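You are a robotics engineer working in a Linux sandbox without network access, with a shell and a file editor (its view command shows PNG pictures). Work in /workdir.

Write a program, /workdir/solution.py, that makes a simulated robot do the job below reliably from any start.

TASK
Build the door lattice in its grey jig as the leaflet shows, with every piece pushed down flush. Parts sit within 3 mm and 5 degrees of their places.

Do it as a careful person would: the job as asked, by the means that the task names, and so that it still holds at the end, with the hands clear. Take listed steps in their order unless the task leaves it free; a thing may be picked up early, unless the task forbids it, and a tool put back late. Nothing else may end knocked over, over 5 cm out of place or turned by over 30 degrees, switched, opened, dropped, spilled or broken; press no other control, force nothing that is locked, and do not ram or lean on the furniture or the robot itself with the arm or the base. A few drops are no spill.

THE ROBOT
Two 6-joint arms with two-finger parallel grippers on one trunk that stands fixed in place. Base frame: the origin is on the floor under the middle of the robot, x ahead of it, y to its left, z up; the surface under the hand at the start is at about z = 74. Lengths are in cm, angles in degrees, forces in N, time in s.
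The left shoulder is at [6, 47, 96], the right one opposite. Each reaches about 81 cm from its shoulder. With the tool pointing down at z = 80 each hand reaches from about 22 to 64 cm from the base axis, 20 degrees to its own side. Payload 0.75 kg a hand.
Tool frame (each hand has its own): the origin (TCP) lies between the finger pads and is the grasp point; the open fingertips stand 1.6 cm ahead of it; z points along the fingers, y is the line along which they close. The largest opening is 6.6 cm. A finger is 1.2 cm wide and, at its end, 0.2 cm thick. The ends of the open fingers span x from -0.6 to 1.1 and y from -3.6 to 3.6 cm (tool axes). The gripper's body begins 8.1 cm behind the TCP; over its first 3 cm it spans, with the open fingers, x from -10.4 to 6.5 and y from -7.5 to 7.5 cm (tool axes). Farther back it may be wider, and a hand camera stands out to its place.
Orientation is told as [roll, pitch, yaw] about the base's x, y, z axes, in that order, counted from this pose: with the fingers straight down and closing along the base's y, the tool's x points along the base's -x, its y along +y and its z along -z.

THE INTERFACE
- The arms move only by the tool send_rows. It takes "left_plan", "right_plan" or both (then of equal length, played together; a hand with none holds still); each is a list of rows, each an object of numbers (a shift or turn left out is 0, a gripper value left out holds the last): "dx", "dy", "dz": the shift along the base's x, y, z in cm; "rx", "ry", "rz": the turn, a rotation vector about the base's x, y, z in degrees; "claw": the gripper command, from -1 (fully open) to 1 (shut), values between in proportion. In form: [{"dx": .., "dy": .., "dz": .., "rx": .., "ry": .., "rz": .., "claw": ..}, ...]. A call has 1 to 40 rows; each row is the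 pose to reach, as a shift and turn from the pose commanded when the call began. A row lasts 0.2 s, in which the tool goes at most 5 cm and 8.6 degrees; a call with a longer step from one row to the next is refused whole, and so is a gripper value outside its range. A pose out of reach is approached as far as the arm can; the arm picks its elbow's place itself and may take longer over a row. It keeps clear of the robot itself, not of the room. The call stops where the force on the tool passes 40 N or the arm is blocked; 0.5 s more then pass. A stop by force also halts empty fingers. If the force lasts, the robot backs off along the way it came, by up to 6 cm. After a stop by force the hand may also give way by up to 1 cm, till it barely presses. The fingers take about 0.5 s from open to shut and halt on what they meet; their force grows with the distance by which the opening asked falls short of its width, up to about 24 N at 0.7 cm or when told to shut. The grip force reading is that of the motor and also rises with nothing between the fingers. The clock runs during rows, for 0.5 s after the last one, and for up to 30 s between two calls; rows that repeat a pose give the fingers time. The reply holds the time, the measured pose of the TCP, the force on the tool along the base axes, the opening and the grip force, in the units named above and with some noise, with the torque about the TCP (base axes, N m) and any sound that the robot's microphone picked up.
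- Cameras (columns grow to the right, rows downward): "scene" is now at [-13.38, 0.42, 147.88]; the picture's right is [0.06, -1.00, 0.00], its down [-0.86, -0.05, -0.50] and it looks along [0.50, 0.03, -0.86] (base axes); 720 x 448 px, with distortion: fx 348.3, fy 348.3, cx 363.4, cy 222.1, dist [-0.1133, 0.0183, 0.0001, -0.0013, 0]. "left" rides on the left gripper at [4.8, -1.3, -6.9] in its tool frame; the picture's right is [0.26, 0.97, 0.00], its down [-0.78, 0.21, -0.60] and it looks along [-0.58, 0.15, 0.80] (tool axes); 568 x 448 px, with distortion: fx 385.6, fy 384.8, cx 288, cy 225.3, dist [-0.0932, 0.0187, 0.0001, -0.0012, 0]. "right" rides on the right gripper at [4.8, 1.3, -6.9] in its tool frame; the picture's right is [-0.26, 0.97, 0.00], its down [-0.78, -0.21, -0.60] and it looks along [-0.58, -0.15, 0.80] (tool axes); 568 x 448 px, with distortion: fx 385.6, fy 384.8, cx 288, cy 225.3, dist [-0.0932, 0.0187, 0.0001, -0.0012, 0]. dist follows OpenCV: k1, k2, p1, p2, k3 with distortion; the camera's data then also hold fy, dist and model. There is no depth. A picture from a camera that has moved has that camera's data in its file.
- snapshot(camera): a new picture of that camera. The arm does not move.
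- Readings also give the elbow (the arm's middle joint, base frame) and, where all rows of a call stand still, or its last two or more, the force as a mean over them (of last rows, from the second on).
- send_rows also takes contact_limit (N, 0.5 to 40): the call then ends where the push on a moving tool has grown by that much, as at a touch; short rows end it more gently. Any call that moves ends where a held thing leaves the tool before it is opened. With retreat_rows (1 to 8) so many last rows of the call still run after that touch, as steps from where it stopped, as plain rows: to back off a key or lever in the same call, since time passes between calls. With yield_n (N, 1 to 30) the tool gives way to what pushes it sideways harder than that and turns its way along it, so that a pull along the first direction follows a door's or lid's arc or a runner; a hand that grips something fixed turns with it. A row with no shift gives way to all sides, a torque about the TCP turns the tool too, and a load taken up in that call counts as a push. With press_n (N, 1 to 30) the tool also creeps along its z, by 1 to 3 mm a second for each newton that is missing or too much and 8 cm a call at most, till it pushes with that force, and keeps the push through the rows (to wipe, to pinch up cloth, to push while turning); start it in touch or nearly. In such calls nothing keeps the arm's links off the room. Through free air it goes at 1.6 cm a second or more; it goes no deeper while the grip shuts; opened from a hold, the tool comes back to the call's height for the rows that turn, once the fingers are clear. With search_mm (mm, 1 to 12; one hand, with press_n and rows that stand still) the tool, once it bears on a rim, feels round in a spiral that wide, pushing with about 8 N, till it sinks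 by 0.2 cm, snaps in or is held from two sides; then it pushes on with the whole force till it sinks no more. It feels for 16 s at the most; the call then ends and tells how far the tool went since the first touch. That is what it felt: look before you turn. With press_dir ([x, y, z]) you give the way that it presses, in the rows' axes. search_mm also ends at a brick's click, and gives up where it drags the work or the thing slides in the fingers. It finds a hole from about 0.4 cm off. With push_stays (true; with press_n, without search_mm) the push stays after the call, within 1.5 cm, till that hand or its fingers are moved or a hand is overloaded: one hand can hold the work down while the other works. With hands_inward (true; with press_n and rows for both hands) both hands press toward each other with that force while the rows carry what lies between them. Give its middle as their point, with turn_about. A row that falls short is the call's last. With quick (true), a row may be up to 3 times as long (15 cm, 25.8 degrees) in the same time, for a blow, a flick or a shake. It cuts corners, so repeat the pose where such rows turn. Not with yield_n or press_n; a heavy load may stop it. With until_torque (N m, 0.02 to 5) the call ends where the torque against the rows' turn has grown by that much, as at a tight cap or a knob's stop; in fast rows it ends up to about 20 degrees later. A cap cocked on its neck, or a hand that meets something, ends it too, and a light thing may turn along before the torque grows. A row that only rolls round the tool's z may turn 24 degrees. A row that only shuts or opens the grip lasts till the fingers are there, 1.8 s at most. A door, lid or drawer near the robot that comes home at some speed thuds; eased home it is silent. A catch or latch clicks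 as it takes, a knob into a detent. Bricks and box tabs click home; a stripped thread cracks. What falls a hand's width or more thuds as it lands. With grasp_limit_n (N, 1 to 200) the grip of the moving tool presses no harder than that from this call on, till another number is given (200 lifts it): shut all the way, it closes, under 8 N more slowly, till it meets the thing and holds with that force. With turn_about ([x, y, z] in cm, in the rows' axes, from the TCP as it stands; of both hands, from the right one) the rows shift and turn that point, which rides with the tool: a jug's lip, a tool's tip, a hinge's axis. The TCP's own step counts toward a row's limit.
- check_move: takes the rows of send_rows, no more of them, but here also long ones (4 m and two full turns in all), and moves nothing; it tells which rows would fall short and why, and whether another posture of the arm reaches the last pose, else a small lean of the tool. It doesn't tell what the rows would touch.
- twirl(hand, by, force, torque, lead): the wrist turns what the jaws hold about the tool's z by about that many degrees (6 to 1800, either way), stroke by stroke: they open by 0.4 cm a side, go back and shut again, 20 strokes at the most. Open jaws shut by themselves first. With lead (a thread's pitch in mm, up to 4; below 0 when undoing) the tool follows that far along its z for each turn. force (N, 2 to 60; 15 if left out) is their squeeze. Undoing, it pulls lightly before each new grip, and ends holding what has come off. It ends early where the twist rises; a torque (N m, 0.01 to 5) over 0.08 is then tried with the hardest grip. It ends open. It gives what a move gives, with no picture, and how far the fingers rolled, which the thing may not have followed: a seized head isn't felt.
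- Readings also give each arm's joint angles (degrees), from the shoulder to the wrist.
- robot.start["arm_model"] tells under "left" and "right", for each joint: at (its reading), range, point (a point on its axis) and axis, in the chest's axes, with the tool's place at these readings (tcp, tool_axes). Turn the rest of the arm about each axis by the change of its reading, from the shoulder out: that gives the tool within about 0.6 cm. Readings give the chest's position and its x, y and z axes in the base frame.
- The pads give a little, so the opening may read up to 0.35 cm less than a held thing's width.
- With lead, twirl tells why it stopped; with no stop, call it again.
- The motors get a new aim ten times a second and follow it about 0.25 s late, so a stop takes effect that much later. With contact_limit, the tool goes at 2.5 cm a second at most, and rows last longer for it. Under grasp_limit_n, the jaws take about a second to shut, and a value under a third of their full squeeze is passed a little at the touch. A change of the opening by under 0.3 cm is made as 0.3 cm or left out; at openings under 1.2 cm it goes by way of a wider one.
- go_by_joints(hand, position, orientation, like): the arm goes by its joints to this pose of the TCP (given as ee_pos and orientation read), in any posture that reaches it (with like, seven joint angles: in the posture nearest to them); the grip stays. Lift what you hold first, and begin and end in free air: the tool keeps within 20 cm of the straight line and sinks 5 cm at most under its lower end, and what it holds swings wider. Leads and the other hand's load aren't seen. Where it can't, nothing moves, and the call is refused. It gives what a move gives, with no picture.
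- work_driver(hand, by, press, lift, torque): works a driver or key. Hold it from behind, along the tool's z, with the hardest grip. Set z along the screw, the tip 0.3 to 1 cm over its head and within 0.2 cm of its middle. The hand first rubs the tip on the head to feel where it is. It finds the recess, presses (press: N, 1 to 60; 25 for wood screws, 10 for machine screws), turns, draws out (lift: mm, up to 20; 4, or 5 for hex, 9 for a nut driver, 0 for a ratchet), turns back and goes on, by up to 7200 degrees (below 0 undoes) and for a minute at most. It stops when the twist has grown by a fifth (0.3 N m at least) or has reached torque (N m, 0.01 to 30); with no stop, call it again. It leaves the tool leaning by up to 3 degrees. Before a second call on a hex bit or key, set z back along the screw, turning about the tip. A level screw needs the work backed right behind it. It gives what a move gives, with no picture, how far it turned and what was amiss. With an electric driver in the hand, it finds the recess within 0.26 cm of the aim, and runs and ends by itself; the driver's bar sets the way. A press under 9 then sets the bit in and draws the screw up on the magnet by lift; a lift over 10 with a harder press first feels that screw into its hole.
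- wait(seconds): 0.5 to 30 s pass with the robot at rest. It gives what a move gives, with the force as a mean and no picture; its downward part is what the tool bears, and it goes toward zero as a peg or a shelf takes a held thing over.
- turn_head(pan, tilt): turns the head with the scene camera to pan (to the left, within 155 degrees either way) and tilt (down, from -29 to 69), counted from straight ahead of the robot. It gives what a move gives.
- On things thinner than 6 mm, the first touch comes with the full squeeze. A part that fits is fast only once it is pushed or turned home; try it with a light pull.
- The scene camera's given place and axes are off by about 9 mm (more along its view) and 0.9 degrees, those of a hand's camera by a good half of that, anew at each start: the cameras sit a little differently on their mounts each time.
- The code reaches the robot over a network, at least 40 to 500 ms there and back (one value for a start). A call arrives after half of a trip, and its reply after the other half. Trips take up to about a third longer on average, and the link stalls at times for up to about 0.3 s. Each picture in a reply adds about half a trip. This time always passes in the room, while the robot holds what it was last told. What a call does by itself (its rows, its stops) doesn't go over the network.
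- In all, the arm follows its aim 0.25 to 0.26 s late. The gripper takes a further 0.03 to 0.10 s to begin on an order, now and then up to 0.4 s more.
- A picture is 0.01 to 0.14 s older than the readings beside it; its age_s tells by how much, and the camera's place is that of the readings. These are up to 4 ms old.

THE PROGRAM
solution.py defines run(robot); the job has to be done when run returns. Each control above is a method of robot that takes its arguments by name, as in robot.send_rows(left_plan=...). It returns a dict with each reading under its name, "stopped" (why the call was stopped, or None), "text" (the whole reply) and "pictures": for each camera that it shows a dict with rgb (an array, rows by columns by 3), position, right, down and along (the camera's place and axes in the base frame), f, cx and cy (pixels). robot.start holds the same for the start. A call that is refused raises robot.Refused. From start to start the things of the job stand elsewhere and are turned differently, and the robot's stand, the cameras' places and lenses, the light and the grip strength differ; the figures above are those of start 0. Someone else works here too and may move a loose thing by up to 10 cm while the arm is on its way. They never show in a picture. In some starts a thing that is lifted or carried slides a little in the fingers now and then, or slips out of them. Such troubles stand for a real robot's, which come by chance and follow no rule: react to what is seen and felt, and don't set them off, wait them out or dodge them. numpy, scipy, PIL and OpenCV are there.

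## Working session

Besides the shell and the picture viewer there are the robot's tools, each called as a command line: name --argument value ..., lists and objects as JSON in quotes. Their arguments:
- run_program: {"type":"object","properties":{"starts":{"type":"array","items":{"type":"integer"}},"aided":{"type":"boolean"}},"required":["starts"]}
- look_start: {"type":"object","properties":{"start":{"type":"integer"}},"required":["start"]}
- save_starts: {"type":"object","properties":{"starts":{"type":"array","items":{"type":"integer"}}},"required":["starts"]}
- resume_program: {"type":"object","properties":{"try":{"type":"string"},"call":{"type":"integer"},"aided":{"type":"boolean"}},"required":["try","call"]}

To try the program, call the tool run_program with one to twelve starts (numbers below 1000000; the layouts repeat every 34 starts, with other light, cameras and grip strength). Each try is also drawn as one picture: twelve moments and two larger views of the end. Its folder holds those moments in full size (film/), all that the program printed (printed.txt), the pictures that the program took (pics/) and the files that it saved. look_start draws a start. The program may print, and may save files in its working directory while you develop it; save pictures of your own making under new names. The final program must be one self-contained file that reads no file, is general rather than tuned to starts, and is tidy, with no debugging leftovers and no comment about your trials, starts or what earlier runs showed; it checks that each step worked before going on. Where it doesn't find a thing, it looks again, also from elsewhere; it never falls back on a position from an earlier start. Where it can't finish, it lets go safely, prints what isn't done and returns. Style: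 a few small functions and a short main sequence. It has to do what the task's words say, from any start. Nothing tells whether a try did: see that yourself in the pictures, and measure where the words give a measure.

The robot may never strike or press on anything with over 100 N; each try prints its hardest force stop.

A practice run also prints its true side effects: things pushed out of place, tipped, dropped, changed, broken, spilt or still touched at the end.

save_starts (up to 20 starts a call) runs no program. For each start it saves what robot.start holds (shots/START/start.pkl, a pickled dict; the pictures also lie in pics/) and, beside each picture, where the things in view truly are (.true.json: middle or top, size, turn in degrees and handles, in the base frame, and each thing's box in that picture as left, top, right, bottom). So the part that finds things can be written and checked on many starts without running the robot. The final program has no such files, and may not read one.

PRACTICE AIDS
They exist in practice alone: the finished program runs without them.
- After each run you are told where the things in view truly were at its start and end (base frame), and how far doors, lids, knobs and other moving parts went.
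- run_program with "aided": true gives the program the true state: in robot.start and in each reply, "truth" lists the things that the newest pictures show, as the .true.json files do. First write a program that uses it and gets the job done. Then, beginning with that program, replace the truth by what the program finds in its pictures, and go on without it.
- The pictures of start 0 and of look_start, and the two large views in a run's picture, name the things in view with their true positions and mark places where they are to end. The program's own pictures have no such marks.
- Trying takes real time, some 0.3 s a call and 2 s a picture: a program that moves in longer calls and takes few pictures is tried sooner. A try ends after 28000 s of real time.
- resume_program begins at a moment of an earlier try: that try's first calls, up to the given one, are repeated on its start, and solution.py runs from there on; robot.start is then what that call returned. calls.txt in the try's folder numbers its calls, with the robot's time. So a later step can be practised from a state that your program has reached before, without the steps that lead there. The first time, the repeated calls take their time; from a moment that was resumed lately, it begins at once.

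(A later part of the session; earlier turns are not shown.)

```bash
cd /workdir && cat src/30_arm.py src/40_survey.py
```

```text
# ------------------------------------------------------------------------------------ the arms

DOWN = np.diag([-1.0, 1.0, -1.0, 1.0])
UPPER_ARM, FOREARM, HAND = (5.955, 0, 30), 30.0, 19.98
FULL_OPENING = 6.6
ROW_KEYS = ('dx', 'dy', 'dz', 'rx', 'ry', 'rz')
MODEL_SPREAD = np.r_[[2.5] * 6, 0.03, 0.15, [0.5] * 2, [2.0] * 3, 0.15, 0.15, [0.08] * 3, [0.4] * 3]
SOFTNESS = np.array([0.18, 0.18, 0.18, 0.87, 0.57, 2.0])
LOWEST_AIM, HIGHEST_AIM = [-174, -100, 13, -174, 4, -174], [174, 69.9, 176, 174, 125, 174]


def hand_pose(tip, yaw=0.0, lean=0.0, cross=0.0):
    """The tool with its fingertips at tip, turned by yaw, leaning ahead by lean and to its left by cross."""
    return pose(*tip, rz=yaw) @ pose(rx=cross) @ pose(ry=-lean) @ DOWN @ pose(*-TIP)


def links(q):
    """Elbow, wrist and tool, seen from the shoulder, for the six joint angles."""
    elbow = pose(rz=q[0]) @ pose(ry=q[1]) @ pose(*UPPER_ARM, ry=q[2])
    wrist = elbow @ pose(z=FOREARM, rz=q[3])
    return elbow, wrist, wrist @ pose(ry=q[4]) @ pose(z=HAND, rz=q[5])


def joint_angles(tool):
    """The joint angles for a tool pose seen from the shoulder; the arm is stretched if it is too far."""
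    wrist = tool[:3, 3] - HAND * tool[:3, 2]
    upper, crank = norm(UPPER_ARM), np.arctan2(UPPER_ARM[0], UPPER_ARM[2])
    bend = np.arccos(np.clip((wrist @ wrist - upper ** 2 - FOREARM ** 2) / (2 * upper * FOREARM), -1, 1))
    tilt = np.arctan2(norm(wrist[:2]), wrist[2]) - np.arctan2(FOREARM * np.sin(bend), upper + FOREARM * np.cos(bend))
    waist, shoulder, elbow = heading(wrist), np.degrees(tilt - crank), np.degrees(bend + crank)
    M = inv(pose(rz=waist) @ pose(ry=shoulder + elbow)) @ tool
    return np.array([waist, shoulder, elbow, heading(M[:2, 2]), np.degrees(np.arccos(np.clip(M[2, 2], -1, 1))),
                     heading((-M[2, 0], M[2, 1]))])


def slack(q):
    """How many degrees the arm stays inside the range in which it moves well."""
    return min(70 - q[1], (q[2] - 18) / 2, 165 - q[2], 120 - abs(q[3]), (q[4] - 12) / 2, 120 - q[4], 168 - abs(q[5]))


def sag(q, softness):
    """How far shoulder, elbow and wrist give under the arm's own weight."""
    elbow, wrist, tool = links(q)
    hand = tool[:3, 3] - 9 * tool[:3, 2]
    out = pose(rz=q[0])[:3, 0]
    weight = np.cross(hand - wrist[:3, 3], (0, 0, -0.07))
    loads = (0.14 * wrist[:3, 3] @ out - 8, 0.11 * (wrist - elbow)[:3, 3] @ out - 3.3,
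             weight @ wrist[:3, 2], weight @ wrist[:3, 1])
    return np.r_[0, softness * loads, 0]


def droop_and_friction(q):
    """How far each joint hangs from its aim, and how much farther friction holds it back."""
    load = sag(q, np.ones(4))
    return ([0, 1.467, 0.615, 0.03, -0.05, -0.05] + load * [0, 0.166, 0.132, 0.87, 0.565, 0],
            [0.28, 0.83, 0.37, 0.12, 0.06, 0.23] + load * [0, 0.052, 0, 0, 0.2, 0])


def fingers(tool, opening, finger=FINGER_SHADE):
    return [(finger, tool @ pose(y=opening / 2)), (finger, tool @ pose(y=-opening / 2) @ np.diag([1, -1, 1, 1]))]


class Arm:
    """One arm. Its joint readings are off, so it learns from its camera where its hand truly is."""

    def __init__(self, robot, side):
        self.robot, self.side, self.sign = robot, side, 1 if side == 'left' else -1
        start = robot.start
        self.shoulder = np.add(start['chest position'], start['arm_model'][side]['point'][1]).round()
        self.note(start)
        self.aim, self.strain, self.stopped = self.q.copy(), np.zeros(6), False
        self.given_camera = inv(self.read_tool(self.q)) @ View(start['pictures'][side]).read
        self.camera = self.given_camera
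        self.jig, self.model, self.sightings = np.eye(4), np.zeros(len(MODEL_SPREAD)), []

    def note(self, reply):
        axes = Rotation.from_euler('xyz', reply[f'{self.side}_orientation'], degrees=True).as_matrix()
        self.q = joint_angles(frame(axes, reply[f'{self.side}_ee_pos'] - self.shoulder) @ DOWN)
        self.opening, self.posture = reply[f'{self.side}_grip_width'], list(reply[f'{self.side}_joint angles'])

    def read_tool(self, q):
        return pose(*self.shoulder) @ links(q)[2]

    def mount(self, model):
        """The shoulder in the jig's frame."""
        return inv(self.jig) @ pose(*self.shoulder + model[10:13], *model[13:15])

    def tool(self, q=None, model=None):
        """Where the tool truly is, now or at other joint readings."""
        q, model = self.q if q is None else q, self.model if model is None else model
        return self.mount(model) @ links(q + model[:6] + sag(q, model[6:10]))[2] @ pose(*model[15:])

    def joints(self, tool):
        """The joint readings at which the tool truly has this pose."""
        q = joint_angles(inv(self.mount(self.model)) @ tool @ inv(pose(*self.model[15:]))) - self.model[:6]
        return q - sag(q, self.model[6:10])

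    def tip(self):
        return carry(self.tool(), TIP)

    def learn(self, view):
        """Fits the arm's errors to all that its camera has seen, this view included."""
        def residuals(model):
            return np.concatenate([change(self.tool(q, model), tool) / ([0.03] * 3 + [0.08] * 3)
                                   for q, tool in self.sightings] + [model / MODEL_SPREAD])

        self.sightings.append((self.q, view.at @ inv(self.camera)))
        self.model = least_squares(residuals, self.model, loss='soft_l1', f_scale=2, x_scale=MODEL_SPREAD, max_nfev=12).x

    def snapshot(self):
        """A new picture of the hand's camera, placed where the arm believes it is."""
        view = View(self.robot.snapshot(camera=self.side)['pictures'][self.side])
        view.at = self.tool() @ self.camera
        view.shades = fingers(self.tool(), self.opening)
        return view

    def send(self, aims, opening=None, **options):
        """Plays rows of joint aims and notes where the arm got to."""
        rows = [self.aim]
        for aim in np.clip(aims, LOWEST_AIM, HIGHEST_AIM):
            step = change(self.read_tool(rows[-1]), self.read_tool(aim))
            rows += list(np.linspace(rows[-1], aim, int(max(norm(step[:3]) / 4, norm(step[3:]) / 7.5)) + 2)[1:])
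        for first in range(1, len(rows), 40):
            start, batch = self.read_tool(self.aim), rows[first:first + 40]
            plan = [dict(zip(ROW_KEYS, change(start, self.read_tool(q)).tolist())) for q in batch]
            if opening is not None:
                plan[0]['claw'] = float(np.clip(1 - 2 * opening / FULL_OPENING, -1, 1))
            reply = self.robot.send_rows(**{f'{self.side}_plan': plan}, **options)
            self.note(reply)
            self.aim = batch[-1]
            if reply['stopped'] or 'out of reach' in reply['text']:
                self.aim, self.strain, self.stopped = self.q, np.zeros(6), True
                raise Trouble(f'the {self.side} arm was stopped')

    def jump(self, tool):
        """Goes by the joints through free air; after it the aim is known exactly."""
        q = self.joints(tool)
        goal = self.read_tool(q)
        angles = Rotation.from_matrix((goal @ DOWN)[:3, :3]).as_euler('xyz', degrees=True)
        self.note(self.robot.go_by_joints(hand=self.side, position=goal[:3, 3].tolist(),
                                          orientation=angles.tolist(), like=self.posture))
        self.aim, self.strain, self.stopped = q, np.zeros(6), False

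    def recover(self):
        """After a stop, lifts the hand and makes sure of its aim again."""
        if self.stopped:
            self.move(self.above(7), pace=1)
            self.jump(self.tool())

    def inward(self, tool):
        return unit((self.mount(self.model) - tool)[:3, 3] * [1, 1, 0])

    def in_reach(self, tool):
        """The pose, drawn toward the shoulder as far as it must be."""
        inward = self.inward(tool)
        for _ in range(80):
            q = self.joints(tool)
            if q[1] < 70.2 and q[2] > 16:
                break
            tool = pose(*0.2 * inward) @ tool
        return tool

    def path(self, start, goal, pace, rows=1):
        """Joint readings along the straight way of the fingertips, at about pace cm a row; the wrist rolls the way it can."""
        first, last = self.joints(start)[5], self.joints(goal)[5]
        start, goal = start @ pose(*TIP, rz=-first), goal @ pose(*TIP, rz=-last)
        step = change(start, goal)
        turn = norm(step[3:] + (last - first) * start[:3, 2])
        count = int(np.ceil(max(norm(step[:3]) / pace, turn / min(6, 4 * pace), rows)))
        return [self.joints(self.in_reach(changed(start, step * k) @ pose(rz=first + (last - first) * k) @ pose(*-TIP)))
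                for k in np.arange(1, count + 1) / count]

    def led(self, way, forces=(0, 0, 0)):
        """Aims that run ahead of the joint readings in a way by as much as friction holds each joint back.

        With forces (N), they run farther ahead, so that the fingertips come to push like that."""
        droop, friction = droop_and_friction(self.q)
        aims, last = [], self.q
        lead = np.clip((self.aim - self.strain + droop - last) / friction, -1, 1)
        for q, self.strain in zip(way, np.broadcast_to(forces, (len(way), 3)) @ self.levers(way[-1]).T * SOFTNESS):
            droop, friction = droop_and_friction(q)
            lead, last = np.clip(lead + (q - last) / 0.04, -1, 1), q
            aims.append(q + lead * friction - droop + self.strain)
        return aims

    def levers(self, q):
        """The torque on each joint for a force of 1 N at the fingertips, along each axis."""
        tips = [carry(self.tool(q + step), TIP) for step in np.r_[np.zeros((1, 6)), np.eye(6)] * np.degrees(0.001)]
        return 10 * (tips[1:] - tips[0])

    def move(self, *tools, pace=2.0, opening=None):
        """Moves through these poses, to within some millimetres."""
        way, start = [], self.tool()
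        for tool in tools:
            way += self.path(start, tool, pace)
            start = tool
        self.send(self.led(way), opening)

    def above(self, level):
        """The tool straight above where it is, with its fingertips at least at a level."""
        return raised(self.tool(), max(level - self.tip()[2], 0))

    def grip(self, opening, rows=3, **options):
        self.send([self.aim] * rows, opening, **options)

    def settle(self, tool, within=0.1, tries=4):
        """Comes down on a pose in free air, and sets the fingertips right by the readings."""
        shift = np.zeros(3)
        for _ in range(tries):
            self.move(pose(*shift) @ raised(tool, 0.3), pose(*shift) @ tool, pace=0.15)
            miss = self.tip() - carry(tool, TIP)
            print('      settle', miss)  # DEBUG
            if norm(miss * [1, 1, 0.7]) < within:
                break
            shift -= 0.5 * miss
        return norm(miss)

    def rest(self):
        """Takes the strain off the joints, so that they do not creep."""
        self.send([self.aim] * 2)

    def body(self):
        """The hand, as it hides things from the other cameras."""
        return fingers(self.tool(), self.opening) + [(PALM, self.tool())]


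# ------------------------------------------------------------------------------------ finding the bench

def find_jig(view, things):
    """The jig's pose in the base frame, from a picture of the scene camera; None if it does not show."""
    grid, table = 0.25, 74.0
    xs, ys = np.arange(15, 105, grid), np.arange(-70, 75, grid)
    top = view.from_above(xs, ys, table + 1.5)
    brightness = top.sum(2) + 1
    wood = np.clip(12 * (top[..., 0] - top[..., 2]) / brightness, -1, 1) * (brightness > 150)
    offsets = np.stack(np.meshgrid(np.arange(-24, 24, grid), np.arange(-36, 50, grid), [0], indexing='ij'), -1)[:, :, 0]
    best = []
    for yaw in np.arange(-15, 15.1, 1.5):
        x, y, _ = np.moveaxis(carry(pose(rz=-yaw), offsets), -1, 0)
        pattern = sum(weight * ((x > x0 - m) & (x < x1 + m) & (y > y0 - m) & (y < y1 + m))
                      for x0, x1, y0, y1 in TRAYS for weight, m in ((2, 0), (-1, 2.5)))
        _, score, _, (column, row) = cv2.minMaxLoc(cv2.matchTemplate(wood, pattern.astype(np.float32), cv2.TM_CCORR))
        best.append((score, xs[row] + 24, ys[column] + 36, yaw))
    _, x, y, yaw = max(best)
    view.at = inv(pose(x, y, table - TABLE, rz=yaw)) @ view.read
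    search_camera(view, things, [1, 1, 1.5, 0.3, 0.3, 1], blur=3)
    if fit_camera(view, things, (2,) * 6, (3, 2, 2)) < 0.5:
        return None
    jig = six(view.read @ inv(view.at))
    sight = jig[:3] - view.read[:3, 3]
    return pose(*view.read[:3, 3] + sight * (table - TABLE - view.read[2, 3]) / sight[2], rz=jig[5])


def find_fingers(arm):
    """Finds where the hand's camera sits, from the fingertips in its picture."""
    backdrop = (Shape('jig', [box(-200, 200, -200, 200, 20, 21)]), np.eye(4))
    for opening in (6.6, 5.5, 4.5):
        arm.grip(opening)
        view = arm.snapshot()
        view.at, view.shades = arm.given_camera, []
        things = fingers(np.eye(4), arm.opening, FINGER_POINT) + [backdrop]
        for spread, blur in ((0.7, 25), (0.25, 6)):
            search_camera(view, things, [spread] * 3 + [0.01] * 3, blur)
        if fit_camera(view, things, [0.5] * 3 + [0.15] * 3, (6, 3, 2, 2)) > 0.48:
            arm.camera = view.at
            return arm.grip(FULL_OPENING)
    raise Trouble(f'the {arm.side} camera does not show its fingers')


SURVEY = [((-8, 8, 14), -35, 10, 0), ((-8, 4, 9), -10, 15, -10), ((2, 6, 7), -40, 38, 0), ((-2, 10, 7), -90, 25, 15),
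          ((-6, 2, 6), 0, 35, 0), ((-9, 8, 6), -70, 0, 0), ((-14, 14, 8), -20, 0, 0), ((-12, 24, 9), -50, 15, 0)]


def calibrate(arm, things):
    """Looks at the jig from a round of poses, and learns from that where the hand truly is."""
    for (x, y, z), yaw, lean, cross in SURVEY:
        arm.move(hand_pose((x, y * arm.sign, z), yaw * arm.sign, lean, cross * arm.sign))
        if arm.camera is arm.given_camera:
            find_fingers(arm)
        view = arm.snapshot()
        doubt = 0.5 ** len(arm.sightings)
        if doubt > 0.1:
            search_camera(view, things, np.array([1.6] * 3 + [3.0] * 3) * doubt, max(12 * doubt, 4))
        share = fit_camera(view, things, (1,) * 3 + (2,) * 3, (5, 3, 2))
        if share > 0.55:
            arm.learn(view)
    if len(arm.sightings) < 5:
        raise Trouble(f'the {arm.side} camera does not show the jig')
```

```bash
cd /workdir && cat src/50_holds.py src/60_bench.py
```

```text
# ------------------------------------------------------------------------------------ ways to hold

CARRY_LEVEL, DECK_EDGE = 3.0, 22.8
HAND_CORNERS = [(6.5, 0, -5.7), (0, 7.7, -8), (0, -7.7, -8), (-10.4, 0, -10.3)]
FINGER_POINTS = np.linspace(*(np.r_[ring, (ring[::2] + ring[1::2]) / 2] for ring in finger_blocks()[0]), 6).reshape(-1, 3)


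class Hold:
    """A way to hold a piece: the tool's pose in the piece's frame, and the width between the pads."""

    def __init__(self, roll, tip, yaw, lean, span, gap, cost):
        self.roll, self.side = roll, pose(rx=roll)
        self.tool = self.side @ raised(hand_pose(tip, yaw, lean), 0.48 * np.sin(np.radians(lean)))
        self.span, self.gap, self.cost = span, gap, cost + (lean / 25) ** 2
        self.lengthwise, self.key = yaw % 180 == 90, (roll, *np.round(tip[:2], 1).tolist(), yaw, lean)


def holds(piece, roll):
    """Holds from the side that the roll turns up; those from the top lie on the piece's +x half.

    They go across the piece; or, with a finger in an upturned lap, along it, so that the hand may lean across."""
    strip, (width, height) = piece.kind == 'strip', piece.section(roll)
    level = max(height / 2 - 1.05, 0.05 - height / 2)
    spots = [1.0 * piece.laps_up, 1.4, 2.0, 2.7] if strip else [0, 1.5, 5.2, 6.7, 8.0]
    for lean in (0, 10, 20, 25, 30, 34, 38, 41, 44):
        ahead = 0.45 * np.cos(np.radians(lean)) * min(lean / 20, 1)
        for way in (1, -1):
            if piece.is_ring:
                for back in (0, 0.7, 1.3):
                    yield Hold(roll, (0, -way * back, level), 90 * way, lean, width, 1.4, back)
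                yield Hold(roll, (0, 0, level), 45 * way, lean, RING_FLATS, 0.68, 8)
                continue
            for x in [sign * x for x in spots[1:] for sign in (1, -1)] if roll else spots:
                yield Hold(roll, (x, 0, level), 90 - 90 * way, lean, width, 1.2, abs(x) / (3 if strip else 6))
            if piece.laps_up and not roll:
                start, end = (width / 2 + PLAY if strip else lap_cuts()[-1]), piece.length / 2
                yield Hold(0, ((start + end) / 2, way * ahead, 0.1), 90 * way, lean, end - start, 0.2 if strip else 0.7, 10)


def askew(piece, along=0.0, aside=0.0, up=0.0, swing=0.0, tilt=0.0):
    """A pose close to a place. Its far end may swing aside and tilt up by some more cm."""
    end = pose(piece.length / 2)
    pitch, yaw = np.degrees([tilt / piece.length, -swing / piece.length])
    return pose(along, aside, up) @ end @ pose(ry=pitch, rz=yaw) @ inv(end)


def room(arm, tool):
    """How far inside its range the arm is at a pose; less than nothing if its hand is too near the bench or the robot."""
    corners = carry(tool, HAND_CORNERS)
    for (x, y, z), (ahead, _, _) in zip(corners, carry(arm.jig, corners)):
        ground = 0.7 if max(abs(x), abs(y)) < 15.5 else -0.2 if x > -15.5 else TABLE + HEIGHT
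        if z < ground + 0.25 or z < 8 and ahead < DECK_EDGE - 0.6 * max(z, 0):
            return -1
    return slack(arm.joints(tool))


def effort(arm, tool):
    """How awkward a pose is for an arm."""
    least = room(arm, tool)
    if least <= 0:
        return np.inf
    stretched = least < 6 and room(arm, pose(*-0.5 * arm.inward(tool)) @ tool) < 0
    return 4 / (least + 1) + 2 * stretched + abs(arm.joints(tool)[5]) / 150


def clashes(things, tool, opening):
    """Whether the open fingers would be in something."""
    points = np.concatenate([carry(at, FINGER_POINTS - (0, 0, 0.15)) for _, at in fingers(tool, opening)])
    return any((carry(inv(at), points) @ normals.T < offsets).all(1).any()
               for shape, at in things for normals, offsets in shape.planes)


class Leg:
    """One trip of a piece in one hand; turn tells which of its like ends or sides is held."""

    def __init__(self, cost=np.inf, arm=None, hold=None, turn=None, goal=None):
        self.cost, self.arm, self.hold, self.turn, self.goal = cost, arm, hold, turn, goal


def best_leg(arms, piece, roll, source, goals, things=()):
    """The cheapest arm and hold that reach a piece both at the source and at one of the goals."""
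    best = Leg()
    for hold in sorted(holds(piece, roll), key=lambda hold: hold.cost):
        for arm in arms if hold.cost < best.cost else ():
            last, k = min((effort(arm, raised(goal, 0.8) @ hold.tool), k) for k, goal in enumerate(goals))
            for turn in piece.turns[:1 if roll else None] if hold.cost + last < best.cost else ():
                grasp = source @ turn @ hold.tool
                cost = hold.cost + last + effort(arm, grasp) + 0.3 * piece.tried.count((arm.side, hold.key))
                if cost < best.cost:
                    cost += 30 * clashes(things, grasp, hold.span + hold.gap)
                if cost < best.cost:
                    best = Leg(cost, arm, hold, turn, goals[k])
    return best


def stopovers(piece, roll, yaws):
    """Poses on the free mat in front of the jig, which both arms reach."""
    return [pose(-20 + piece.is_bar, 0, TABLE + piece.section(roll)[1] / 2, rz=yaw) @ pose(rx=-roll)
            for yaw in yaws if yaw % 180 == 90 or not piece.is_bar]


def onward_legs(bench, arms, piece, roll, things):
    """The best trip of a piece straight to its place, and those by way of the mat."""
    if roll:
        return [best_leg(arms, piece, roll, piece.at, stopovers(piece, roll, (0, 90, 180, 270)), things)]
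    legs = [best_leg(arms, piece, 0, piece.at, piece.alike(piece.place), things)]
    for stop in stopovers(piece, 0, (90, 0, 45, 135)) if legs[0].cost > 7 else ():
        legs.append(best_leg(arms, piece, 0, piece.at, piece.alike(stop), things))
        legs[-1].cost += 3 + best_leg(bench.arms, piece, 0, stop, piece.alike(piece.place)).cost
    return legs


def next_roll(roll):
    return 0 if roll % 180 else 90


def meeting_legs(bench, piece, roll):
    """For each arm, the best trip that shows the other hand the next side of a fallen piece."""
    legs = []
    for arm in bench.arms:
        yaw = 0 if (roll - next_roll(roll)) * arm.sign < 0 else 180
        meeting = pose(-19, 0, CARRY_LEVEL, rx=45 * arm.sign) @ pose(rz=yaw) @ pose(rx=-next_roll(roll))
        legs.append(best_leg([arm], piece, roll, piece.at, [meeting], bench.things(piece)))
    return legs


def cheapest(piece, legs):
    leg = min(legs, key=lambda leg: leg.cost)
    if leg.cost == np.inf:
        raise Trouble(f'no hand reaches {piece.name}')
    piece.tried.append((leg.arm.side, leg.hold.key))
    print(piece.name, leg.arm.side, leg.hold.key, leg.goal[:3, 3], round(leg.cost, 1))  # DEBUG
    return leg


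# ------------------------------------------------------------------------------------ the bench

LOOKOUTS = [(14, -33), (-18, -28), (0, -35), (0, 0), (-20, 0), (0, -18), (0, 26), (-20, 24), (-5, -48)]


class Bench:
    """The two arms and what they know of the pieces."""

    def __init__(self, robot):
        self.robot, self.pieces = robot, kit()
        self.arms = [Arm(robot, 'left'), Arm(robot, 'right')]

    def things(self, but=None):
        return BENCH + [(piece.shape, piece.at) for piece in self.pieces if piece is not but and not piece.lost]

    def other(self, arm):
        return self.arms[arm is self.arms[0]]

    def park(self, arm):
        """Takes a hand out of the way."""
        rest = hand_pose((-20, 36 * arm.sign, 18), -20 * arm.sign)
        arm.recover()
        if norm(change(arm.tool(), rest)[:3]) > 3:
            arm.move(arm.above(8), rest, pace=3)

    def clear(self):
        """Lets go of whatever the hands may hold, and takes them away."""
        for arm in sorted(self.arms, key=lambda arm: arm.tip()[2]):
            arm.grip(min(arm.opening + 0.6, FULL_OPENING))
            self.park(arm)

    def survey(self):
        """Finds the jig, and lets each arm learn its way about it."""
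        for arm in self.arms:
            arm.jump(hand_pose((36, 38 * arm.sign, 96), -20 * arm.sign))
        for pan, tilt in ((0, 48), (-6, 42), (6, 54), (0, 36)):
            self.robot.turn_head(pan=pan, tilt=tilt)
            jig = find_jig(View(self.robot.snapshot(camera='scene')['pictures']['scene']), self.things())
            if jig is not None:
                break
        else:
            raise Trouble('the jig does not show')
        for arm in self.arms:
            arm.jig = jig
        for arm in self.arms:
            calibrate(arm, self.things())
            self.park(arm)

    def watch(self, arm, point, distance=30):
        """Turns a free hand's camera on a point."""
        way = (point - arm.mount(arm.model)[:3, 3]) * [1, 1, 0]
        back, height = norm(way) - np.clip(norm(way) - 0.83 * distance, 24, 56), 8 + 0.28 * distance
        tool = hand_pose((0, 0, 0), 0, np.clip(heading((height, back)) - 36, -20, 30))
        tool = pose(rz=heading(way) - heading((tool @ arm.camera)[:3, 2])) @ tool
        tool = pose(*point - back * unit(way) + (0, 0, height) - (tool @ arm.camera)[:3, 3]) @ tool
        if norm(change(arm.tool(), tool)[:3]) > 1.5 or arm.opening < 6:
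            if arm.tip()[2] < 3:
                arm.move(arm.above(4), pace=1)
            arm.move(arm.above(5), tool, pace=3, opening=FULL_OPENING)

    def look(self, arm, piece):
        """A picture from a hand, with its camera placed by the other things that are known."""
        arm.rest()
        view = arm.snapshot()
        shades = view.shades + self.other(arm).body()
        view.shades = shades + [(piece.shape, piece.at)]
        first = view.at  # DEBUG
        share = fit_camera(view, self.things(piece), (0.04,) * 3 + (0.1,) * 3, (3, 2))
        print('    look', arm.side, round(share, 2), six(inv(first) @ view.at))  # DEBUG
        view.shades = shades
        return view

    def views(self, piece, point, distance=30):
        """Pictures of a point from both hands."""
        for arm in sorted(self.arms, key=lambda arm: norm(arm.tip() - point)):
            self.watch(arm, point, distance)
        return [self.look(arm, piece) for arm in self.arms]

    def measure(self, piece, views, guesses, spread, least=0.6):
        """Looks for the piece near some guessed poses; gives whether it shows there."""
        at, share = locate(views, self.things(piece), piece.shape, guesses, spread)
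        print('    measure', piece.name, round(share, 2), six(inv(guesses[0]) @ at), six(at))  # DEBUG
        keep(piece.name, views, self.things(piece) + [(piece.shape, at)])  # DEBUG
        if share > least:
            piece.at = at
        return share > least

    def confirm(self, piece, arm):
        """Makes sure, from close by, that the piece still lies where it did."""
        self.park(self.other(arm))
        self.watch(arm, piece.at[:3, 3], 24 if piece.is_bar else 18)
        guesses = [piece.at @ pose(rx=roll) for roll in ((0, 180) if piece.strayed else (0,))]
        piece.lost = not self.measure(piece, [self.look(arm, piece)], guesses, piece.spread(0.3, 0.2, 0.02), 0.45)
        piece.strayed = False
        return not piece.lost

    def inspect(self, piece):
        """Sees how the piece sits in its place."""
        views = self.views(piece, piece.place[:3, 3])
        guesses = [raised(piece.place, height) for height in (0, 0.45, 0.9, 1.35)] + [piece.at]
        piece.lost = not (self.measure(piece, views, guesses, piece.spread(0.2, 0.1, 0.35), 0.65) or
                          self.measure(piece, views, guesses, piece.spread(0.6, 0.5, 0.5)))
        if not piece.lost and piece.is_flush():
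            piece.at = raised(piece.place, max(piece.misfit()[1].mean(), 0))

    def find(self, piece):
        """Seeks a piece by its colour: around where it was last known to be, then all over the mat."""
        below, spread = pose(*piece.at[:2, 3], -0.9, rz=heading(piece.at[:2, 0])), piece.spread(0.6, 0.5, 0.5)
        piece.lost = not self.measure(piece, self.views(piece, below[:3, 3]), [below], spread, 0.8)
        for x, y in [below[:2, 3], *LOOKOUTS] if piece.lost else ():
            for _ in range(2):
                views = self.views(piece, np.array([x, y, -0.5]))
                maps = [evidence(view, self.things(piece), piece.kind) for view in views]
                at, score = search_colour(views, maps, piece.core, pose(x, y, -0.5), np.array([8, 8, 1, 3, 4, 60]))
                print('    seek', piece.name, round(x, 1), round(y, 1), round(score, 2), six(at))  # DEBUG
                far, (x, y) = norm(at[:2, 3] - (x, y)) > 5, at[:2, 3]
                if score < 0.4 or not far:
                    break
            guesses = [at @ pose(along, rx=roll) for roll in piece.rolls() for along in ((-1.5, 0, 1.5) if piece.is_bar else (0,))]
            if score > 0.4 and self.measure(piece, views, guesses, spread):
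                piece.lost = False
                break
        if piece.lost:
            raise Trouble(f'{piece.name} is nowhere to be seen')
        piece.strayed = not piece.is_ring
```

```bash
cd /workdir && cat src/70_moves.py src/80_main.py; cat dev/mk.py dev/e12.py dev/e14.py
```

```text
# ------------------------------------------------------------------------------------ handling a piece

PADS = pose(*TIP - (0, 0, 0.5))
SLIDE = np.array([0.3, 0.05, 0.3, 0.2, 3, 0.2])
KEEP_OFF = Shape('robot', [box(-2.3, 2.3, -3, 3, -3, 3)])


class Grip:
    """A piece in a hand, on its way to the goal of a leg."""

    def __init__(self, bench, piece, leg):
        self.bench, self.piece, self.arm, self.hold = bench, piece, leg.arm, leg.hold
        self.turn, self.goal, self.held = leg.turn, leg.goal, inv(leg.hold.tool)
        self.place, self.push = {}, dict(ahead=0, left=0, down=0)

    def backed(self, tool, by):
        """A pose of the tool, drawn back from the side on which it holds the piece."""
        return pose(*by * (tool @ self.held @ self.hold.side)[:3, 2]) @ tool

    def close(self):
        """Closes the fingers on the piece."""
        arm, hold = self.arm, self.hold
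        grasp = self.piece.at @ self.turn @ hold.tool
        arm.move(arm.above(4), self.backed(grasp, max(CARRY_LEVEL + 1 - self.piece.at[2, 3], 4)), self.backed(grasp, 2),
                 opening=hold.span + hold.gap)
        arm.settle(self.backed(grasp, 1.3), 0.08 if hold.gap < 1 else 0.2)
        arm.move(grasp, pace=0.2)
        arm.grip(0, rows=5, grasp_limit_n=200)
        self.held = pose(*six(inv(arm.tool()) @ grasp) * [1, 0, 1, 0, 1, 0]) @ self.held
        print('      gripped', arm.opening, six(inv(arm.tool()) @ grasp))  # DEBUG
        self.check()

    def lift(self):
        self.arm.move(raised(self.arm.tool(), 1), pace=0.3)
        self.follow()
        self.arm.move(raised(self.arm.tool(), max(CARRY_LEVEL - self.piece.at[2, 3], 0)), pace=1)

    def holds_it(self):
        return -0.3 < self.arm.opening - self.hold.span < 0.15

    def check(self):
        if not self.holds_it():
            raise Trouble(f'{self.piece.name} is not in the fingers')

    def bring(self):
        """Carries the piece above its goal; gives whether the hand could set it there as it now holds it."""
        self.arm.move(raised(self.arm.tool(), max(CARRY_LEVEL - (self.arm.tool() @ self.held)[2, 3], 0)),
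                      raised(self.goal, CARRY_LEVEL - self.goal[2, 3]) @ inv(self.held))
        self.sight()
        tool = raised(self.goal, 0.8) @ inv(self.held)
        return room(self.arm, pose(*0.25 * self.arm.inward(tool)) @ tool) > -0.5

    def sight(self):
        """Sees with both cameras how the piece lies in the fingers, between which it may slide and pivot."""
        bench, piece = self.bench, self.piece
        self.check()
        bench.watch(bench.other(self.arm), self.goal[:3, 3] + (0, 0, 1.5), 33)
        self.follow()
        views = [bench.look(arm, piece) for arm in (bench.other(self.arm), self.arm)]
        self.check()
        pads, between = views[1].at @ inv(self.arm.camera) @ PADS, inv(PADS) @ self.held
        at, share = max((locate(views, bench.things(piece), piece.shape.moved(between), [pads], SLIDE * k)
                         for k in (1, 3)), key=lambda fit: fit[1])
        print('    sight', piece.name, round(share, 2), six(inv(pads) @ at), six(at @ between))  # DEBUG
        keep(piece.name, views, bench.things(piece) + [(piece.shape, at @ between)])  # DEBUG
        if share > 0.4:
            self.held = inv(self.arm.tool()) @ at @ between
            self.follow()

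    def follow(self):
        self.piece.at = self.arm.tool() @ self.held

    def tool(self):
        side = self.hold.side
        return self.goal @ side @ askew(self.piece, **self.place) @ inv(self.held @ side)

    def is_last(self):
        return norm((self.goal - self.piece.place)[:3, 3]) < 0.01

    def offset(self):
        return six(inv(self.goal) @ self.arm.tool() @ self.held)

    def height(self):
        """How far the piece stands above its goal, at the fingers."""
        spot = inv(self.held) @ pose(*TIP)
        return (self.arm.tool() @ self.held @ spot - self.goal @ spot)[2, 3]

    def force(self):
        return self.goal[:3, :3] @ [self.push['ahead'], self.push['left'], -self.push['down']]

    def hover(self, **place):
        self.place, self.push = place, dict(ahead=0, left=0, down=0)
        self.arm.settle(self.tool(), 0.15)

    def go(self, pace=0.15, **steps):
        """Steers the piece through places near its goal, and with pushes (N); gives its height."""
        way, forces = [], []
        for values in np.broadcast(*steps.values(), [0]):
            start, force = self.tool(), self.force()
            for name, value in zip(steps, values):
                (self.push if name in self.push else self.place)[name] = value
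            rows = self.arm.path(start, self.tool(), pace, 1 + norm(self.force() - force) / 3)
            way += rows
            forces += list(np.linspace(force, self.force(), len(rows) + 1)[1:])
        self.arm.send(self.arm.led(way, forces))
        print('      go', *[f'{k}={np.array(v).round(2)}' for k, v in steps.items()], '->', self.offset(), round(self.height(), 2))  # DEBUG
        return self.height()

    def work_down(self, level, tries, crosswise=True, press=3.0):
        """Pushes the piece down to a level; where it sticks, it is rubbed to and fro ever harder."""
        size, strokes = 0, np.array([[1, -1, 0, 0, 0], [0, 0, 1, -1, 0]] if crosswise else [[1, -1, 0], [0, 0, 0]])
        for _ in range(tries):
            before = self.height()
            if before < level:
                break
            self.go(up=max(before - 0.15, -0.1), down=press)
            if size:
                rub = min(0.5 * (size + 1), 2.2) * strokes
                self.go(along=0.2 * strokes[0], aside=0.2 * strokes[1], ahead=rub[0], left=rub[1], pace=0.1)
            size += self.height() > before - 0.1
        return self.height() < level

    def ease(self):
        self.go(up=self.height(), ahead=0, left=0, down=0)

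    def loosen(self):
        self.arm.grip(self.hold.span + 0.22)

    def shake_down(self, up=None):
        """Pushes the loose bar from side to side between the fingers, so that it drops where it fits."""
        self.go(up=up or 0.3 - carry(self.goal @ inv(self.held), TIP)[2] + 0.48 * abs(self.hold.tool[2, 0]),
                aside=[0, 0.4, -0.4, 0.35, -0.35, 0], swing=[0, 0, 0, 0.2, 0.2, 0], pace=0.18)

    def let_go(self):
        self.arm.grip(self.hold.span + min(self.hold.gap, 0.5))
        self.arm.move(self.backed(self.arm.tool(), 2.5), pace=0.4)


def set_down(grip):
    grip.bring()
    grip.hover(up=0.4)
    grip.go(up=-0.15, pace=0.1)
    grip.piece.at = grip.goal


def seat_lower_bar(grip):
    """One end drops in first; the bar is pushed home against it, always to the left, and the other end follows."""
    left = np.sign(grip.goal[1, 0])
    grip.hover(along=-0.25 * left, up=1.2)
    grip.loosen()
    grip.shake_down()
    grip.arm.grip(0, rows=5, grasp_limit_n=5)
    grip.go(along=[0.4 * left, 0.1 * left])
    grip.loosen()
    grip.shake_down()


def seat_far_bar(grip):
    """Held by one end, the bar feels for the far pocket first, then for the near one."""
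    grip.hover(along=0.3, up=1.5, tilt=-0.2)
    grip.go(up=1.4, swing=[0, 0.7, -0.7, 0.4, 0], tilt=[-0.9, -1.0, -1.2, -1.4, -1.4], pace=0.05)
    grip.go(along=-0.35, up=1.3, tilt=-1.3)
    for _ in range(4):
        if grip.go(up=0.3, tilt=-0.3, aside=[0, 0.6, -0.6, 0], swing=[0, -0.6, 0.6, 0]) < 0.25:
            break


def seat_upper_bar(grip):
    """The laps feel for those of the lower bars; slow sweeps to the side bring these into line."""
    grip.hover(up=1.9)
    grip.work_down(1.0, 4)
    for aside in (0.3, -0.3, 0.45, -0.45, 0.6, -0.6):
        if grip.height() < 1.1:
            break
        grip.go(up=grip.height() - 0.2, down=2.5, aside=aside, pace=0.05)
    grip.go(aside=0, pace=0.05)
    grip.work_down(1.0, 3)
    grip.ease()


def seat_in_cell(grip):
    """Lowered level into its cell, the piece is rubbed till it sinks into the mouth of its joints."""
    grip.hover(up=2.0)
    grip.go(up=1.05, pace=0.1)
    grip.work_down(1.3, 5, press=2)
    grip.ease()


def insert(grip):
    """Brings a piece into its joints; gives whether it may be let go there."""
    piece = grip.piece
    for _ in range(3):
        if not grip.bring():
            break
        if piece.is_bar:
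            (seat_upper_bar if not piece.laps_up else seat_far_bar if grip.hold.lengthwise else seat_lower_bar)(grip)
            piece.at = grip.goal
            return True
        seat_in_cell(grip)
        grip.sight()
        if piece.has_entered():
            return True
    return False


def put_aside(grip):
    """Sets a piece that has shifted in the fingers down on the mat, to be taken anew."""
    grip.arm.recover()
    grip.bench.park(grip.bench.other(grip.arm))
    goals = stopovers(grip.piece, grip.hold.roll, range(0, 360, 45))
    grip.goal = min(goals, key=lambda goal: effort(grip.arm, goal @ inv(grip.held)))
    set_down(grip)


def hand_over(giver):
    """The other hand takes a fallen piece from its next side, a quarter turn nearer to upright; gives its grip."""
    bench, piece = giver.bench, giver.piece
    giver.bring()
    busy = piece.at @ pose(carry(inv(giver.held), TIP)[0])
    legs = onward_legs(bench, [bench.other(giver.arm)], piece, next_roll(giver.hold.roll), [(KEEP_OFF, busy)])
    taker = Grip(bench, piece, cheapest(piece, legs))
    try:
        taker.close()
    except Trouble:
        taker.let_go()
        raise
    giver.let_go()
    bench.park(giver.arm)
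    return taker


def carry_piece(bench, piece):
    """Takes a piece one leg nearer to its place."""
    roll = piece.roll()
    piece.untwist()
    leg = cheapest(piece, meeting_legs(bench, piece, roll) if roll else
                   onward_legs(bench, bench.arms, piece, 0, bench.things(piece)))
    if not bench.confirm(piece, leg.arm) or piece.roll() != roll:
        return
    piece.untwist()
    grip, placed = Grip(bench, piece, leg), False
    try:
        grip.close()
        grip.lift()
        checkpoint(piece.name + ' held', bench, grip)  # DEBUG
        if roll:
            grip = hand_over(grip)
        if not grip.is_last():
            set_down(grip)
        elif insert(grip):
            placed = True
        else:
            put_aside(grip)
    except Trouble:
        grip.follow()
        if not grip.holds_it():
            raise
        put_aside(grip)
    grip.let_go()
    if placed:
        bench.inspect(piece)


# ------------------------------------------------------------------------------------ pushing flush

def pointer(arms, spot, yaws):
    """The arm and tool pose that press most upright on a spot, with the lowest edge of the fingertips."""
    ways = []
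    for arm in arms:
        for lean in (0, 10, 15, 20, 25, 30, 35, 40, 44):
            for yaw in yaws:
                tool = hand_pose(spot, yaw, lean) @ pose(x=-0.48 * (lean > 0))
                least = min(room(arm, tool), room(arm, raised(tool, 2)))
                if least > 1.5:
                    ways.append((lean / 10 + 8 / least + abs(yaw) / 200, arm, tool))
    return min(ways, key=lambda way: way[0])[1:] if ways else None


def press(arm, tool, opening, height, most):
    """Comes down with the fingertips on a piece of some height, and pushes ever harder toward a pose."""
    arm.move(arm.above(4), raised(tool, 3.3), opening=opening)
    arm.settle(raised(tool, height + 0.5), 0.12)
    for force in (2, 9, 16, most, most):
        way = arm.path(arm.tool(), raised(tool, max(height - 0.2, 0)), 0.15, 4)
        pushed = np.linalg.lstsq(arm.levers(way[-1]), arm.strain / SOFTNESS, rcond=None)[0]
        arm.send(arm.led(way, np.linspace(pushed, (0, 0, -force), len(way))))
        *stray, height = change(tool, arm.tool())[:3]
        print('      press', force, (arm.tool() - tool)[:3, 3])  # DEBUG
        if force > 15 and height < 0.08 or force > 5 and norm(stray) > 0.35:
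            break
    arm.move(raised(tool, 3), pace=0.5)


def push(bench, piece, spot, most):
    """One push on a spot of the piece's top, or as near to it as a hand can reach."""
    both_tips = piece.is_ring and not spot.any()
    for share in (1,) if piece.is_ring else (1, 0.92, 0.85, 0.65, 0.45):
        top = share * spot + (0, 0, HEIGHT / 2)
        flush = carry(piece.place, top)
        way = pointer(bench.arms, flush, (-45, 45) if both_tips else range(-90, 91, 15))
        if way:
            arm, tool = way
            print('   push', piece.name, arm.side, top, six(tool @ DOWN)[3:], most)  # DEBUG
            bench.park(bench.other(arm))
            return press(arm, tool, 4.2 * both_tips, max(carry(piece.aligned(), top)[2] - flush[2], 0.1), most)


def push_spots(piece):
    """Where to push next, as the piece then sits: first in the middle, then where it is highest or sticks."""
    def highest(out):
        return out * unit(piece.ends[piece.misfit()[1].argmax()])

    if np.ptp(piece.misfit()[1]) < 0.4:
        yield highest(0.8 if piece.kind == 'strip' and piece.laps_up else 0)
    if piece.is_bar and not piece.laps_up:
        for _ in range(2):
            joint = highest(OUTER)
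            yield from (joint, -joint, 0 * joint)
            for _ in range(4):
                yield highest(INNER)
    else:
        for _ in range(5):
            yield highest(OUTER if piece.is_bar else 2.2)


def push_home(bench, piece):
    """Pushes, ever harder, and looks in turn; gives False if the piece does not give way."""
    for turn, spot in enumerate(push_spots(piece)):
        push(bench, piece, spot, min(26 + 2 * turn, 32))
        bench.inspect(piece)
        if piece.lost or piece.is_flush() or not piece.has_entered():
            return True
    return False


# ------------------------------------------------------------------------------------ the job

ATTEMPTS = 9


def install(bench, piece):
    """Does whatever the piece needs next, as the pictures show it, till it sits flush."""
    jammed = False
    for _ in range(ATTEMPTS):
        if piece.lost:
            bench.find(piece)
        if piece.is_flush(0.28 if jammed else 0.17):
            return
        try:
            if piece.has_entered() and not jammed:
                jammed = not push_home(bench, piece)
            else:
                jammed = False
                carry_piece(bench, piece)
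        except Trouble as trouble:
            print(f'{piece.name}: {trouble}')
            piece.lost = True
            bench.clear()
    raise Trouble(f'{piece.name} does not go in')


def risen_pieces(bench):
    """Looks over the whole lattice; gives the pieces that do not sit flush."""
    views = bench.views(bench.pieces[0], np.zeros(3), 38)
    for piece in bench.pieces:
        bench.measure(piece, views, [piece.at, raised(piece.at, 0.45)], piece.spread(0.05, 0.05, 0.2), 0.7)
    return [piece for piece in bench.pieces if not piece.is_flush(0.2)]


def build(bench):
    for piece in bench.pieces:
        install(bench, piece)
        checkpoint(piece.name + ' done', bench)  # DEBUG
    for piece in risen_pieces(bench):
        bench.inspect(piece)
        if not piece.lost and not piece.is_flush():
            push_home(bench, piece)
# mk.py experiment [run point]
import sys,glob,pickle,base64,zlib,py_compile
state=None
for run,point in zip(sys.argv[2::2],sys.argv[3::2]):
    L=pickle.load(open('/workdir/runs/'+run+'/log.pkl','rb')); raw=L[5][point]; n=pickle.loads(raw)['n']
    r=[m for m in L[1] if m['n']<=n][-1]['r']
    state=(state or [])+[(r['left_ee_pos']+r['right_ee_pos'],base64.b64encode(zlib.compress(raw)).decode())]; print('resume',run,'call',n)
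s=''.join(open(f).read() for f in sorted(glob.glob('/workdir/src/[1-8]*.py')))+open('/workdir/dev/hook.py').read()+f'STATE = {state!r}\n'+open(sys.argv[1]).read()
open('/workdir/solution.py','w').write(s); py_compile.compile('/workdir/solution.py',doraise=True)
def main(robot):
    b = restore(robot)
    if b is None:
        b = Bench(robot); b.survey(); checkpoint('cal', b)
    bad = []
    for piece in b.pieces:
        try:
            install(b, piece)
            checkpoint(piece.name + ' done', b)
        except Trouble as t:
            print('GAVE UP', t); bad.append(str(t)); b.clear()
            if piece.is_bar or len(bad) > 3: break
    if not bad:
        r = risen_pieces(b); print('RISEN', [p.name for p in r])
    b.clear()
    say('BAD', bad, 'calls', Spy.n, 'legs', [len(p.tried) for p in b.pieces], 'stops', sum('STOP' in l or 'SAYS' in l for l in DBG))
def main(robot):
    rng = np.random.default_rng(int(abs(robot.start['left_ee_pos'][0]) * 1000))
    drops = [f'strip {i}' for i in rng.choice(8, 3, replace=False) + 1] + [f'bar {rng.choice([2, 3, 6, 7, 7, 6, 1, 8])}', f'ring {rng.integers(1, 5)}']
    say('drops', drops)
    plain = Grip.bring
    def bring(self):
        if self.piece.name in drops:
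            drops.remove(self.piece.name); a = self.arm
            k = rng.uniform(0.1, 1); goal = raised(self.goal, CARRY_LEVEL - self.goal[2, 3]) @ inv(self.held)
            way = a.path(a.tool(), goal, 2); a.send(a.led(way[:int(k * len(way)) + 1]), None)
            print('DROP', self.piece.name, six(a.tool() @ self.held)); a.grip(self.hold.span + .6); a.grip(0); self.check()
        return plain(self)
    Grip.bring = bring
    b = restore(robot)
    if b is None:
        b = Bench(robot); b.survey(); checkpoint('cal', b)
    bad = []
    for piece in b.pieces:
        try:
            install(b, piece)
            checkpoint(piece.name + ' done', b)
        except Trouble as t:
            print('GAVE UP', t); bad.append(str(t)); b.clear()
            if piece.is_bar or len(bad) > 3: break
    if not bad:
        r = risen_pieces(b); say('RISEN', [p.name for p in r])
    b.clear()
    say('BAD', bad, 'calls', Spy.n, 'legs', [len(p.tried) for p in b.pieces], 'stops', sum('STOP' in l or 'SAYS' in l for l in DBG))
```

```bash
cd /workdir && cat dev/hook.py dev/k3.py dev/s2.py dev/util.py; ls dev runs | head -150
```

```text
import pickle, time, base64, zlib
LOG, MOV, KEEP, SEEN, POINTS = [], [], {}, [], {}
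say, DBG = print, []
def print(*a): DBG.append(' '.join(map(str, a)))
class Spy:
    n = 0
    def __init__(s, robot): s.robot, s.start, s.Refused = robot, robot.start, robot.Refused
    def __getattr__(s, name):
        def call(**kw):
            r = getattr(s.robot, name)(**kw); Spy.n += 1
            if name == 'snapshot': pic = r['pictures'][kw['camera']]; LOG.append(dict(cam=kw['camera'], pic={k: v for k, v in pic.items() if k != 'rgb'}, n=Spy.n, key=pic['rgb'][::40, ::40].tobytes()))
            else: MOV.append(dict(name=name, n=Spy.n, r={k: v for k, v in r.items() if k.endswith(('pos', 'force', 'width', 'clock'))}))
            if r.get('stopped'): print('   STOP', Spy.n, r['stopped'])
            t = r.get('text', '')
            for line in t.split('\n'):
                if line.strip() and not line.strip().startswith(('left_', 'right_', 'left joints', 'right joints', 'stopped in', 'stops so far', 'clock', 'chest', 'head')) and name != 'snapshot': print('   SAYS', Spy.n, line[:200])
            return r
        return call
np.set_printoptions(precision=2, suppress=True, linewidth=220)
def flat(things): return [(vars(s), at) for s, at in things]
def keep(name, views, things):
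    print('      #', len(SEEN), 'call', Spy.n)
    SEEN.append(dict(name=name, n=Spy.n, things=flat(things), views=[dict(i=[k for k, l in enumerate(LOG) if l['key'] == v.rgb[::40, ::40].tobytes()][-1], at=v.at, shades=flat(v.shades)) for v in views]))
def checkpoint(name, bench, grip=None):
    while name in POINTS: name += '+'
    POINTS[name] = pickle.dumps(dict(n=Spy.n, grip=grip and dict(piece=bench.pieces.index(grip.piece), arm=bench.arms.index(grip.arm), hold=vars(grip.hold), goal=grip.goal, held=grip.held), arms=[{k: v for k, v in vars(a).items() if k != 'robot'} for a in bench.arms],
                                     pieces=[dict(at=p.at, lost=p.lost) for p in bench.pieces]))
    print('POINT', name, Spy.n)
def restore(robot):
    if STATE is None: return None
    S = pickle.loads(zlib.decompress(base64.b64decode(min(STATE, key=lambda s: norm(np.r_[robot.start['left_ee_pos'], robot.start['right_ee_pos']] - s[0]))[1]))); Spy.n = S['n']
    b = Bench.__new__(Bench); b.robot = robot; b.arms = []; b.pieces = []
    for d in S['arms']:
        a = Arm.__new__(Arm); a.strain = np.zeros(6); a.stopped = False; a.posture = list(robot.start[d['side'] + '_joint angles']); vars(a).update(d); a.robot = robot; b.arms.append(a)
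    b.pieces = kit()
    for p, d in zip(b.pieces, S['pieces']): p.at = d['at']; p.lost = d.get('lost', False)
    if S.get('grip'):
        d = S['grip']; h = Hold.__new__(Hold); vars(h).update(d['hold'])
        b.grip = Grip(b, b.pieces[d['piece']], Leg(0, b.arms[d['arm']], h, np.eye(4), d['goal'])); b.grip.held = d['held']
    return b
def run(robot):
    try: main(Spy(robot))
    except Exception:
        import traceback; print('CRASH', traceback.format_exc()); say(DBG[-1][-900:])
    finally: open('dbg.txt', 'w').write('\n'.join(DBG)); pickle.dump((LOG, MOV, KEEP, robot.start, SEEN, POINTS), open('log.pkl', 'wb'))
# k3.py run piece [max lines] : the story of one piece
import sys,re
sys.path.insert(0,'/workdir/dev')
import numpy as np
from scipy.spatial.transform import Rotation as R
L=open(f'/workdir/runs/{sys.argv[1]}/dbg.txt').read().split('\n'); name=sys.argv[2]; N=int(sys.argv[3]) if len(sys.argv)>3 else 30
def P(s):
    v=np.array(s.split(),float); M=R.from_rotvec(v[3:],degrees=True).as_matrix()
    return f'({v[0]:.1f},{v[1]:.1f},{v[2]:.2f} y{np.degrees(np.arctan2(M[1,0],M[0,0])):.0f} p{np.degrees(np.arcsin(M[2,0])):.0f} r{np.degrees(np.arctan2(M[2,1],M[2,2])):.0f})'
on=False; out=[]; 
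for i,l in enumerate(L):
    if re.match(name+' (left|right)',l) or (not on and (l.startswith('    measure '+name) or l.startswith('    seek '+name))): on=True
    if on and (l.startswith('POINT '+name+' done') or l.startswith('GAVE UP')): break
    if not on: continue
    b=re.findall(r'\[([^\]]*)\]',l)
    if re.match(name+' (left|right)',l): out.append(l[len(name)+1:].split('[')[0]+'->'+','.join(b[0].split()[:2])+' c'+l.split()[-1]+':')
    elif not out: out.append('')
    if l.startswith('    measure') or l.startswith('    sight'): out[-1]+=f' {l.split()[0][0].upper()}{L[i+1].split()[1]} {l.split()[3]}{P(b[1])}'
    elif l.startswith('    seek'): out[-1]+=' k'+l.split()[5]
    elif l.startswith('DROP'): out[-1]+=' DROP'+P(b[0])
    elif l.startswith('      gripped'): out[-1]+=' g'+l.split()[1]
    elif l.startswith('   push'): out[-1]+=' P'
    elif 'STOP' in l or 'SAYS' in l: out[-1]+=' !!'+l.strip()[:110]
    elif l.startswith(name+':'): out[-1]+=' T:'+l.split(': ')[1][-22:]
print('==',*sys.argv[1:3]); print('\n'.join(o[:520] for o in out[:N]))
# s2.py half scale cols run:k:view[:raw] ... : crops around the measured piece, with its outline
exec(open('/workdir/dev/util.py').read())
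ims=[];C={}; half,scale=int(sys.argv[1]),int(sys.argv[2])
for a in sys.argv[4:]:
    run,k,i,*raw=a.split(':')
    if run not in C: C[run]=load(run)
    vs,th=seen_views(C[run][0],C[run][4][int(k)]); v=vs[int(i)]
    im=overlay(v,th,[len(th)-1],scale,False,dots=not raw)
    u=(v.pixels(carry(inv(v.at),th[-1][1][:3,3]))*scale).astype(int); h=half*scale
    im=cv2.copyMakeBorder(im,h,h,h,h,0); u=np.clip(u,0,np.array(im.shape[1::-1])-2*h-1)
    im=np.ascontiguousarray(im[u[1]:u[1]+2*h,u[0]:u[0]+2*h][::-1,::-1]); cv2.putText(im,a[4:],(5,20),0,0.6,(0,255,255),2); ims.append(im)
mont(ims,int(sys.argv[3]),'/workdir/tmp/s.png')
import glob,pickle,sys,time
for f in sorted(glob.glob('/workdir/src/[1-8]*.py')): exec(compile(open(f).read(),f,'exec'))
sys.path.insert(0,'/workdir/dev')
from mont import mont, plot
np.set_printoptions(precision=2,suppress=True,linewidth=220)
def rundir(n=None):
    return sorted(glob.glob('/workdir/runs/*_*'),key=lambda s:int(s.split('/')[-1].split('_')[0]))[-1] if n in (None,'-') else glob.glob(f'/workdir/runs/{int(n):03d}_*')[0]
def overlay(view,things,wanted=None,scale=2,flip=True,reach=2,text='',dots=True):
    o=Outline(view,things,wanted,4).match(reach); im=cv2.resize(view.rgb[:,:,::-1],None,fx=scale,fy=scale,interpolation=cv2.INTER_CUBIC)
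    for p,h,w in zip(o.uv if dots else [],o.hits(),o.weight):
        cv2.circle(im,tuple(np.round(((p+.5)*scale-.5)*8).astype(int)),8,(255,0,0) if w==0 else (0,200,0) if h else (0,0,255),-1,cv2.LINE_AA,3)
    im=np.ascontiguousarray(im[::-1,::-1]) if flip else im
    cv2.putText(im,text,(5,25),0,0.7,(0,255,255),2); return im
def unflat(L):
    out=[]
    for d,at in L:
        s=Shape.__new__(Shape); vars(s).update(d); out.append((s,at))
    return out
def load(n=None):
    d='/workdir/runs/'+n if isinstance(n,str) and '_' in n else rundir(n)
    L=pickle.load(open(d+'/log.pkl','rb'))
    fs=sorted((f for f in glob.glob(d+'/pics/*.png') if '/000_' not in f),key=lambda s:int(s.split('/')[-1].split('_')[0]))
    if len(fs)!=len(L[0]): print('PICS',len(fs),len(L[0]))
    for l,f in zip(L[0][::-1],fs[::-1]): l['file']=f
    return L
def picture(l):
    return l['pic'] if 'rgb' in l['pic'] else dict(l['pic'],rgb=cv2.imread(l['file'])[:,:,::-1].copy())
def seen_views(LOG,S):
    vs=[]
    for w in S['views']:
        v=View(picture(LOG[w['i']])); v.at=w['at']; v.shades=unflat(w['shades']); vs.append(v)
    return vs,unflat(S['things'])
def keep(*a): pass
dev:
a10.py
a11.py
a12.py
a13.py
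a14.py
a5.py
a6.py
a7.py
a8.py
a9.py
an1.py
an2.py
an3.py
an4.py
base0.py
base1.py
c1.py
cam.py
e1.py
e10.py
e11.py
e12.py
e13.py
e14.py
e2.py
e3.py
e4.py
e5.py
e6.py
e7.py
e8.py
e9.py
edge.py
f1.py
f2.py
fit1.py
fit2.py
fit3.py
fit4.py
fit5.py
fr.py
fr2.py
fr3.py
g1.py
g2.py
g3.py
hook.py
j1.py
j2.py
k1.py
k2.py
k3.py
kin.py
m1.py
m2.py
mk.py
mk.sh
mock.py
mont.py
p1.py
p2.py
pp.sh
r1.py
s2.py
seen.py
showlog.py
util.py
z2.py
zoom.py

runs:
001_start0
003_start0
004_start0
005_start0
006_start0
007_start0
008_start0
009_start0
009_start1
010_start2
010_start3
010_start4
010_start5
010_start6
010_start7
010_start8
010_start9
011_start2
012_start2
013_start0
014_start0
015_start0
016_start0
017_start0
018_start0
019_start0
020_start0
021_start0
022_start0
023_start0
024_start0
025_start0
026_start0
027_start0
028_start0
029_start0
030_start0
031_start0
032_start0
032_start1
032_start2
032_start3
032_start4
032_start5
032_start6
032_start7
033_start0
034_start0
035_start1
036_start7
037_start10
037_start11
037_start12
037_start13
037_start14
037_start15
037_start8
037_start9
```

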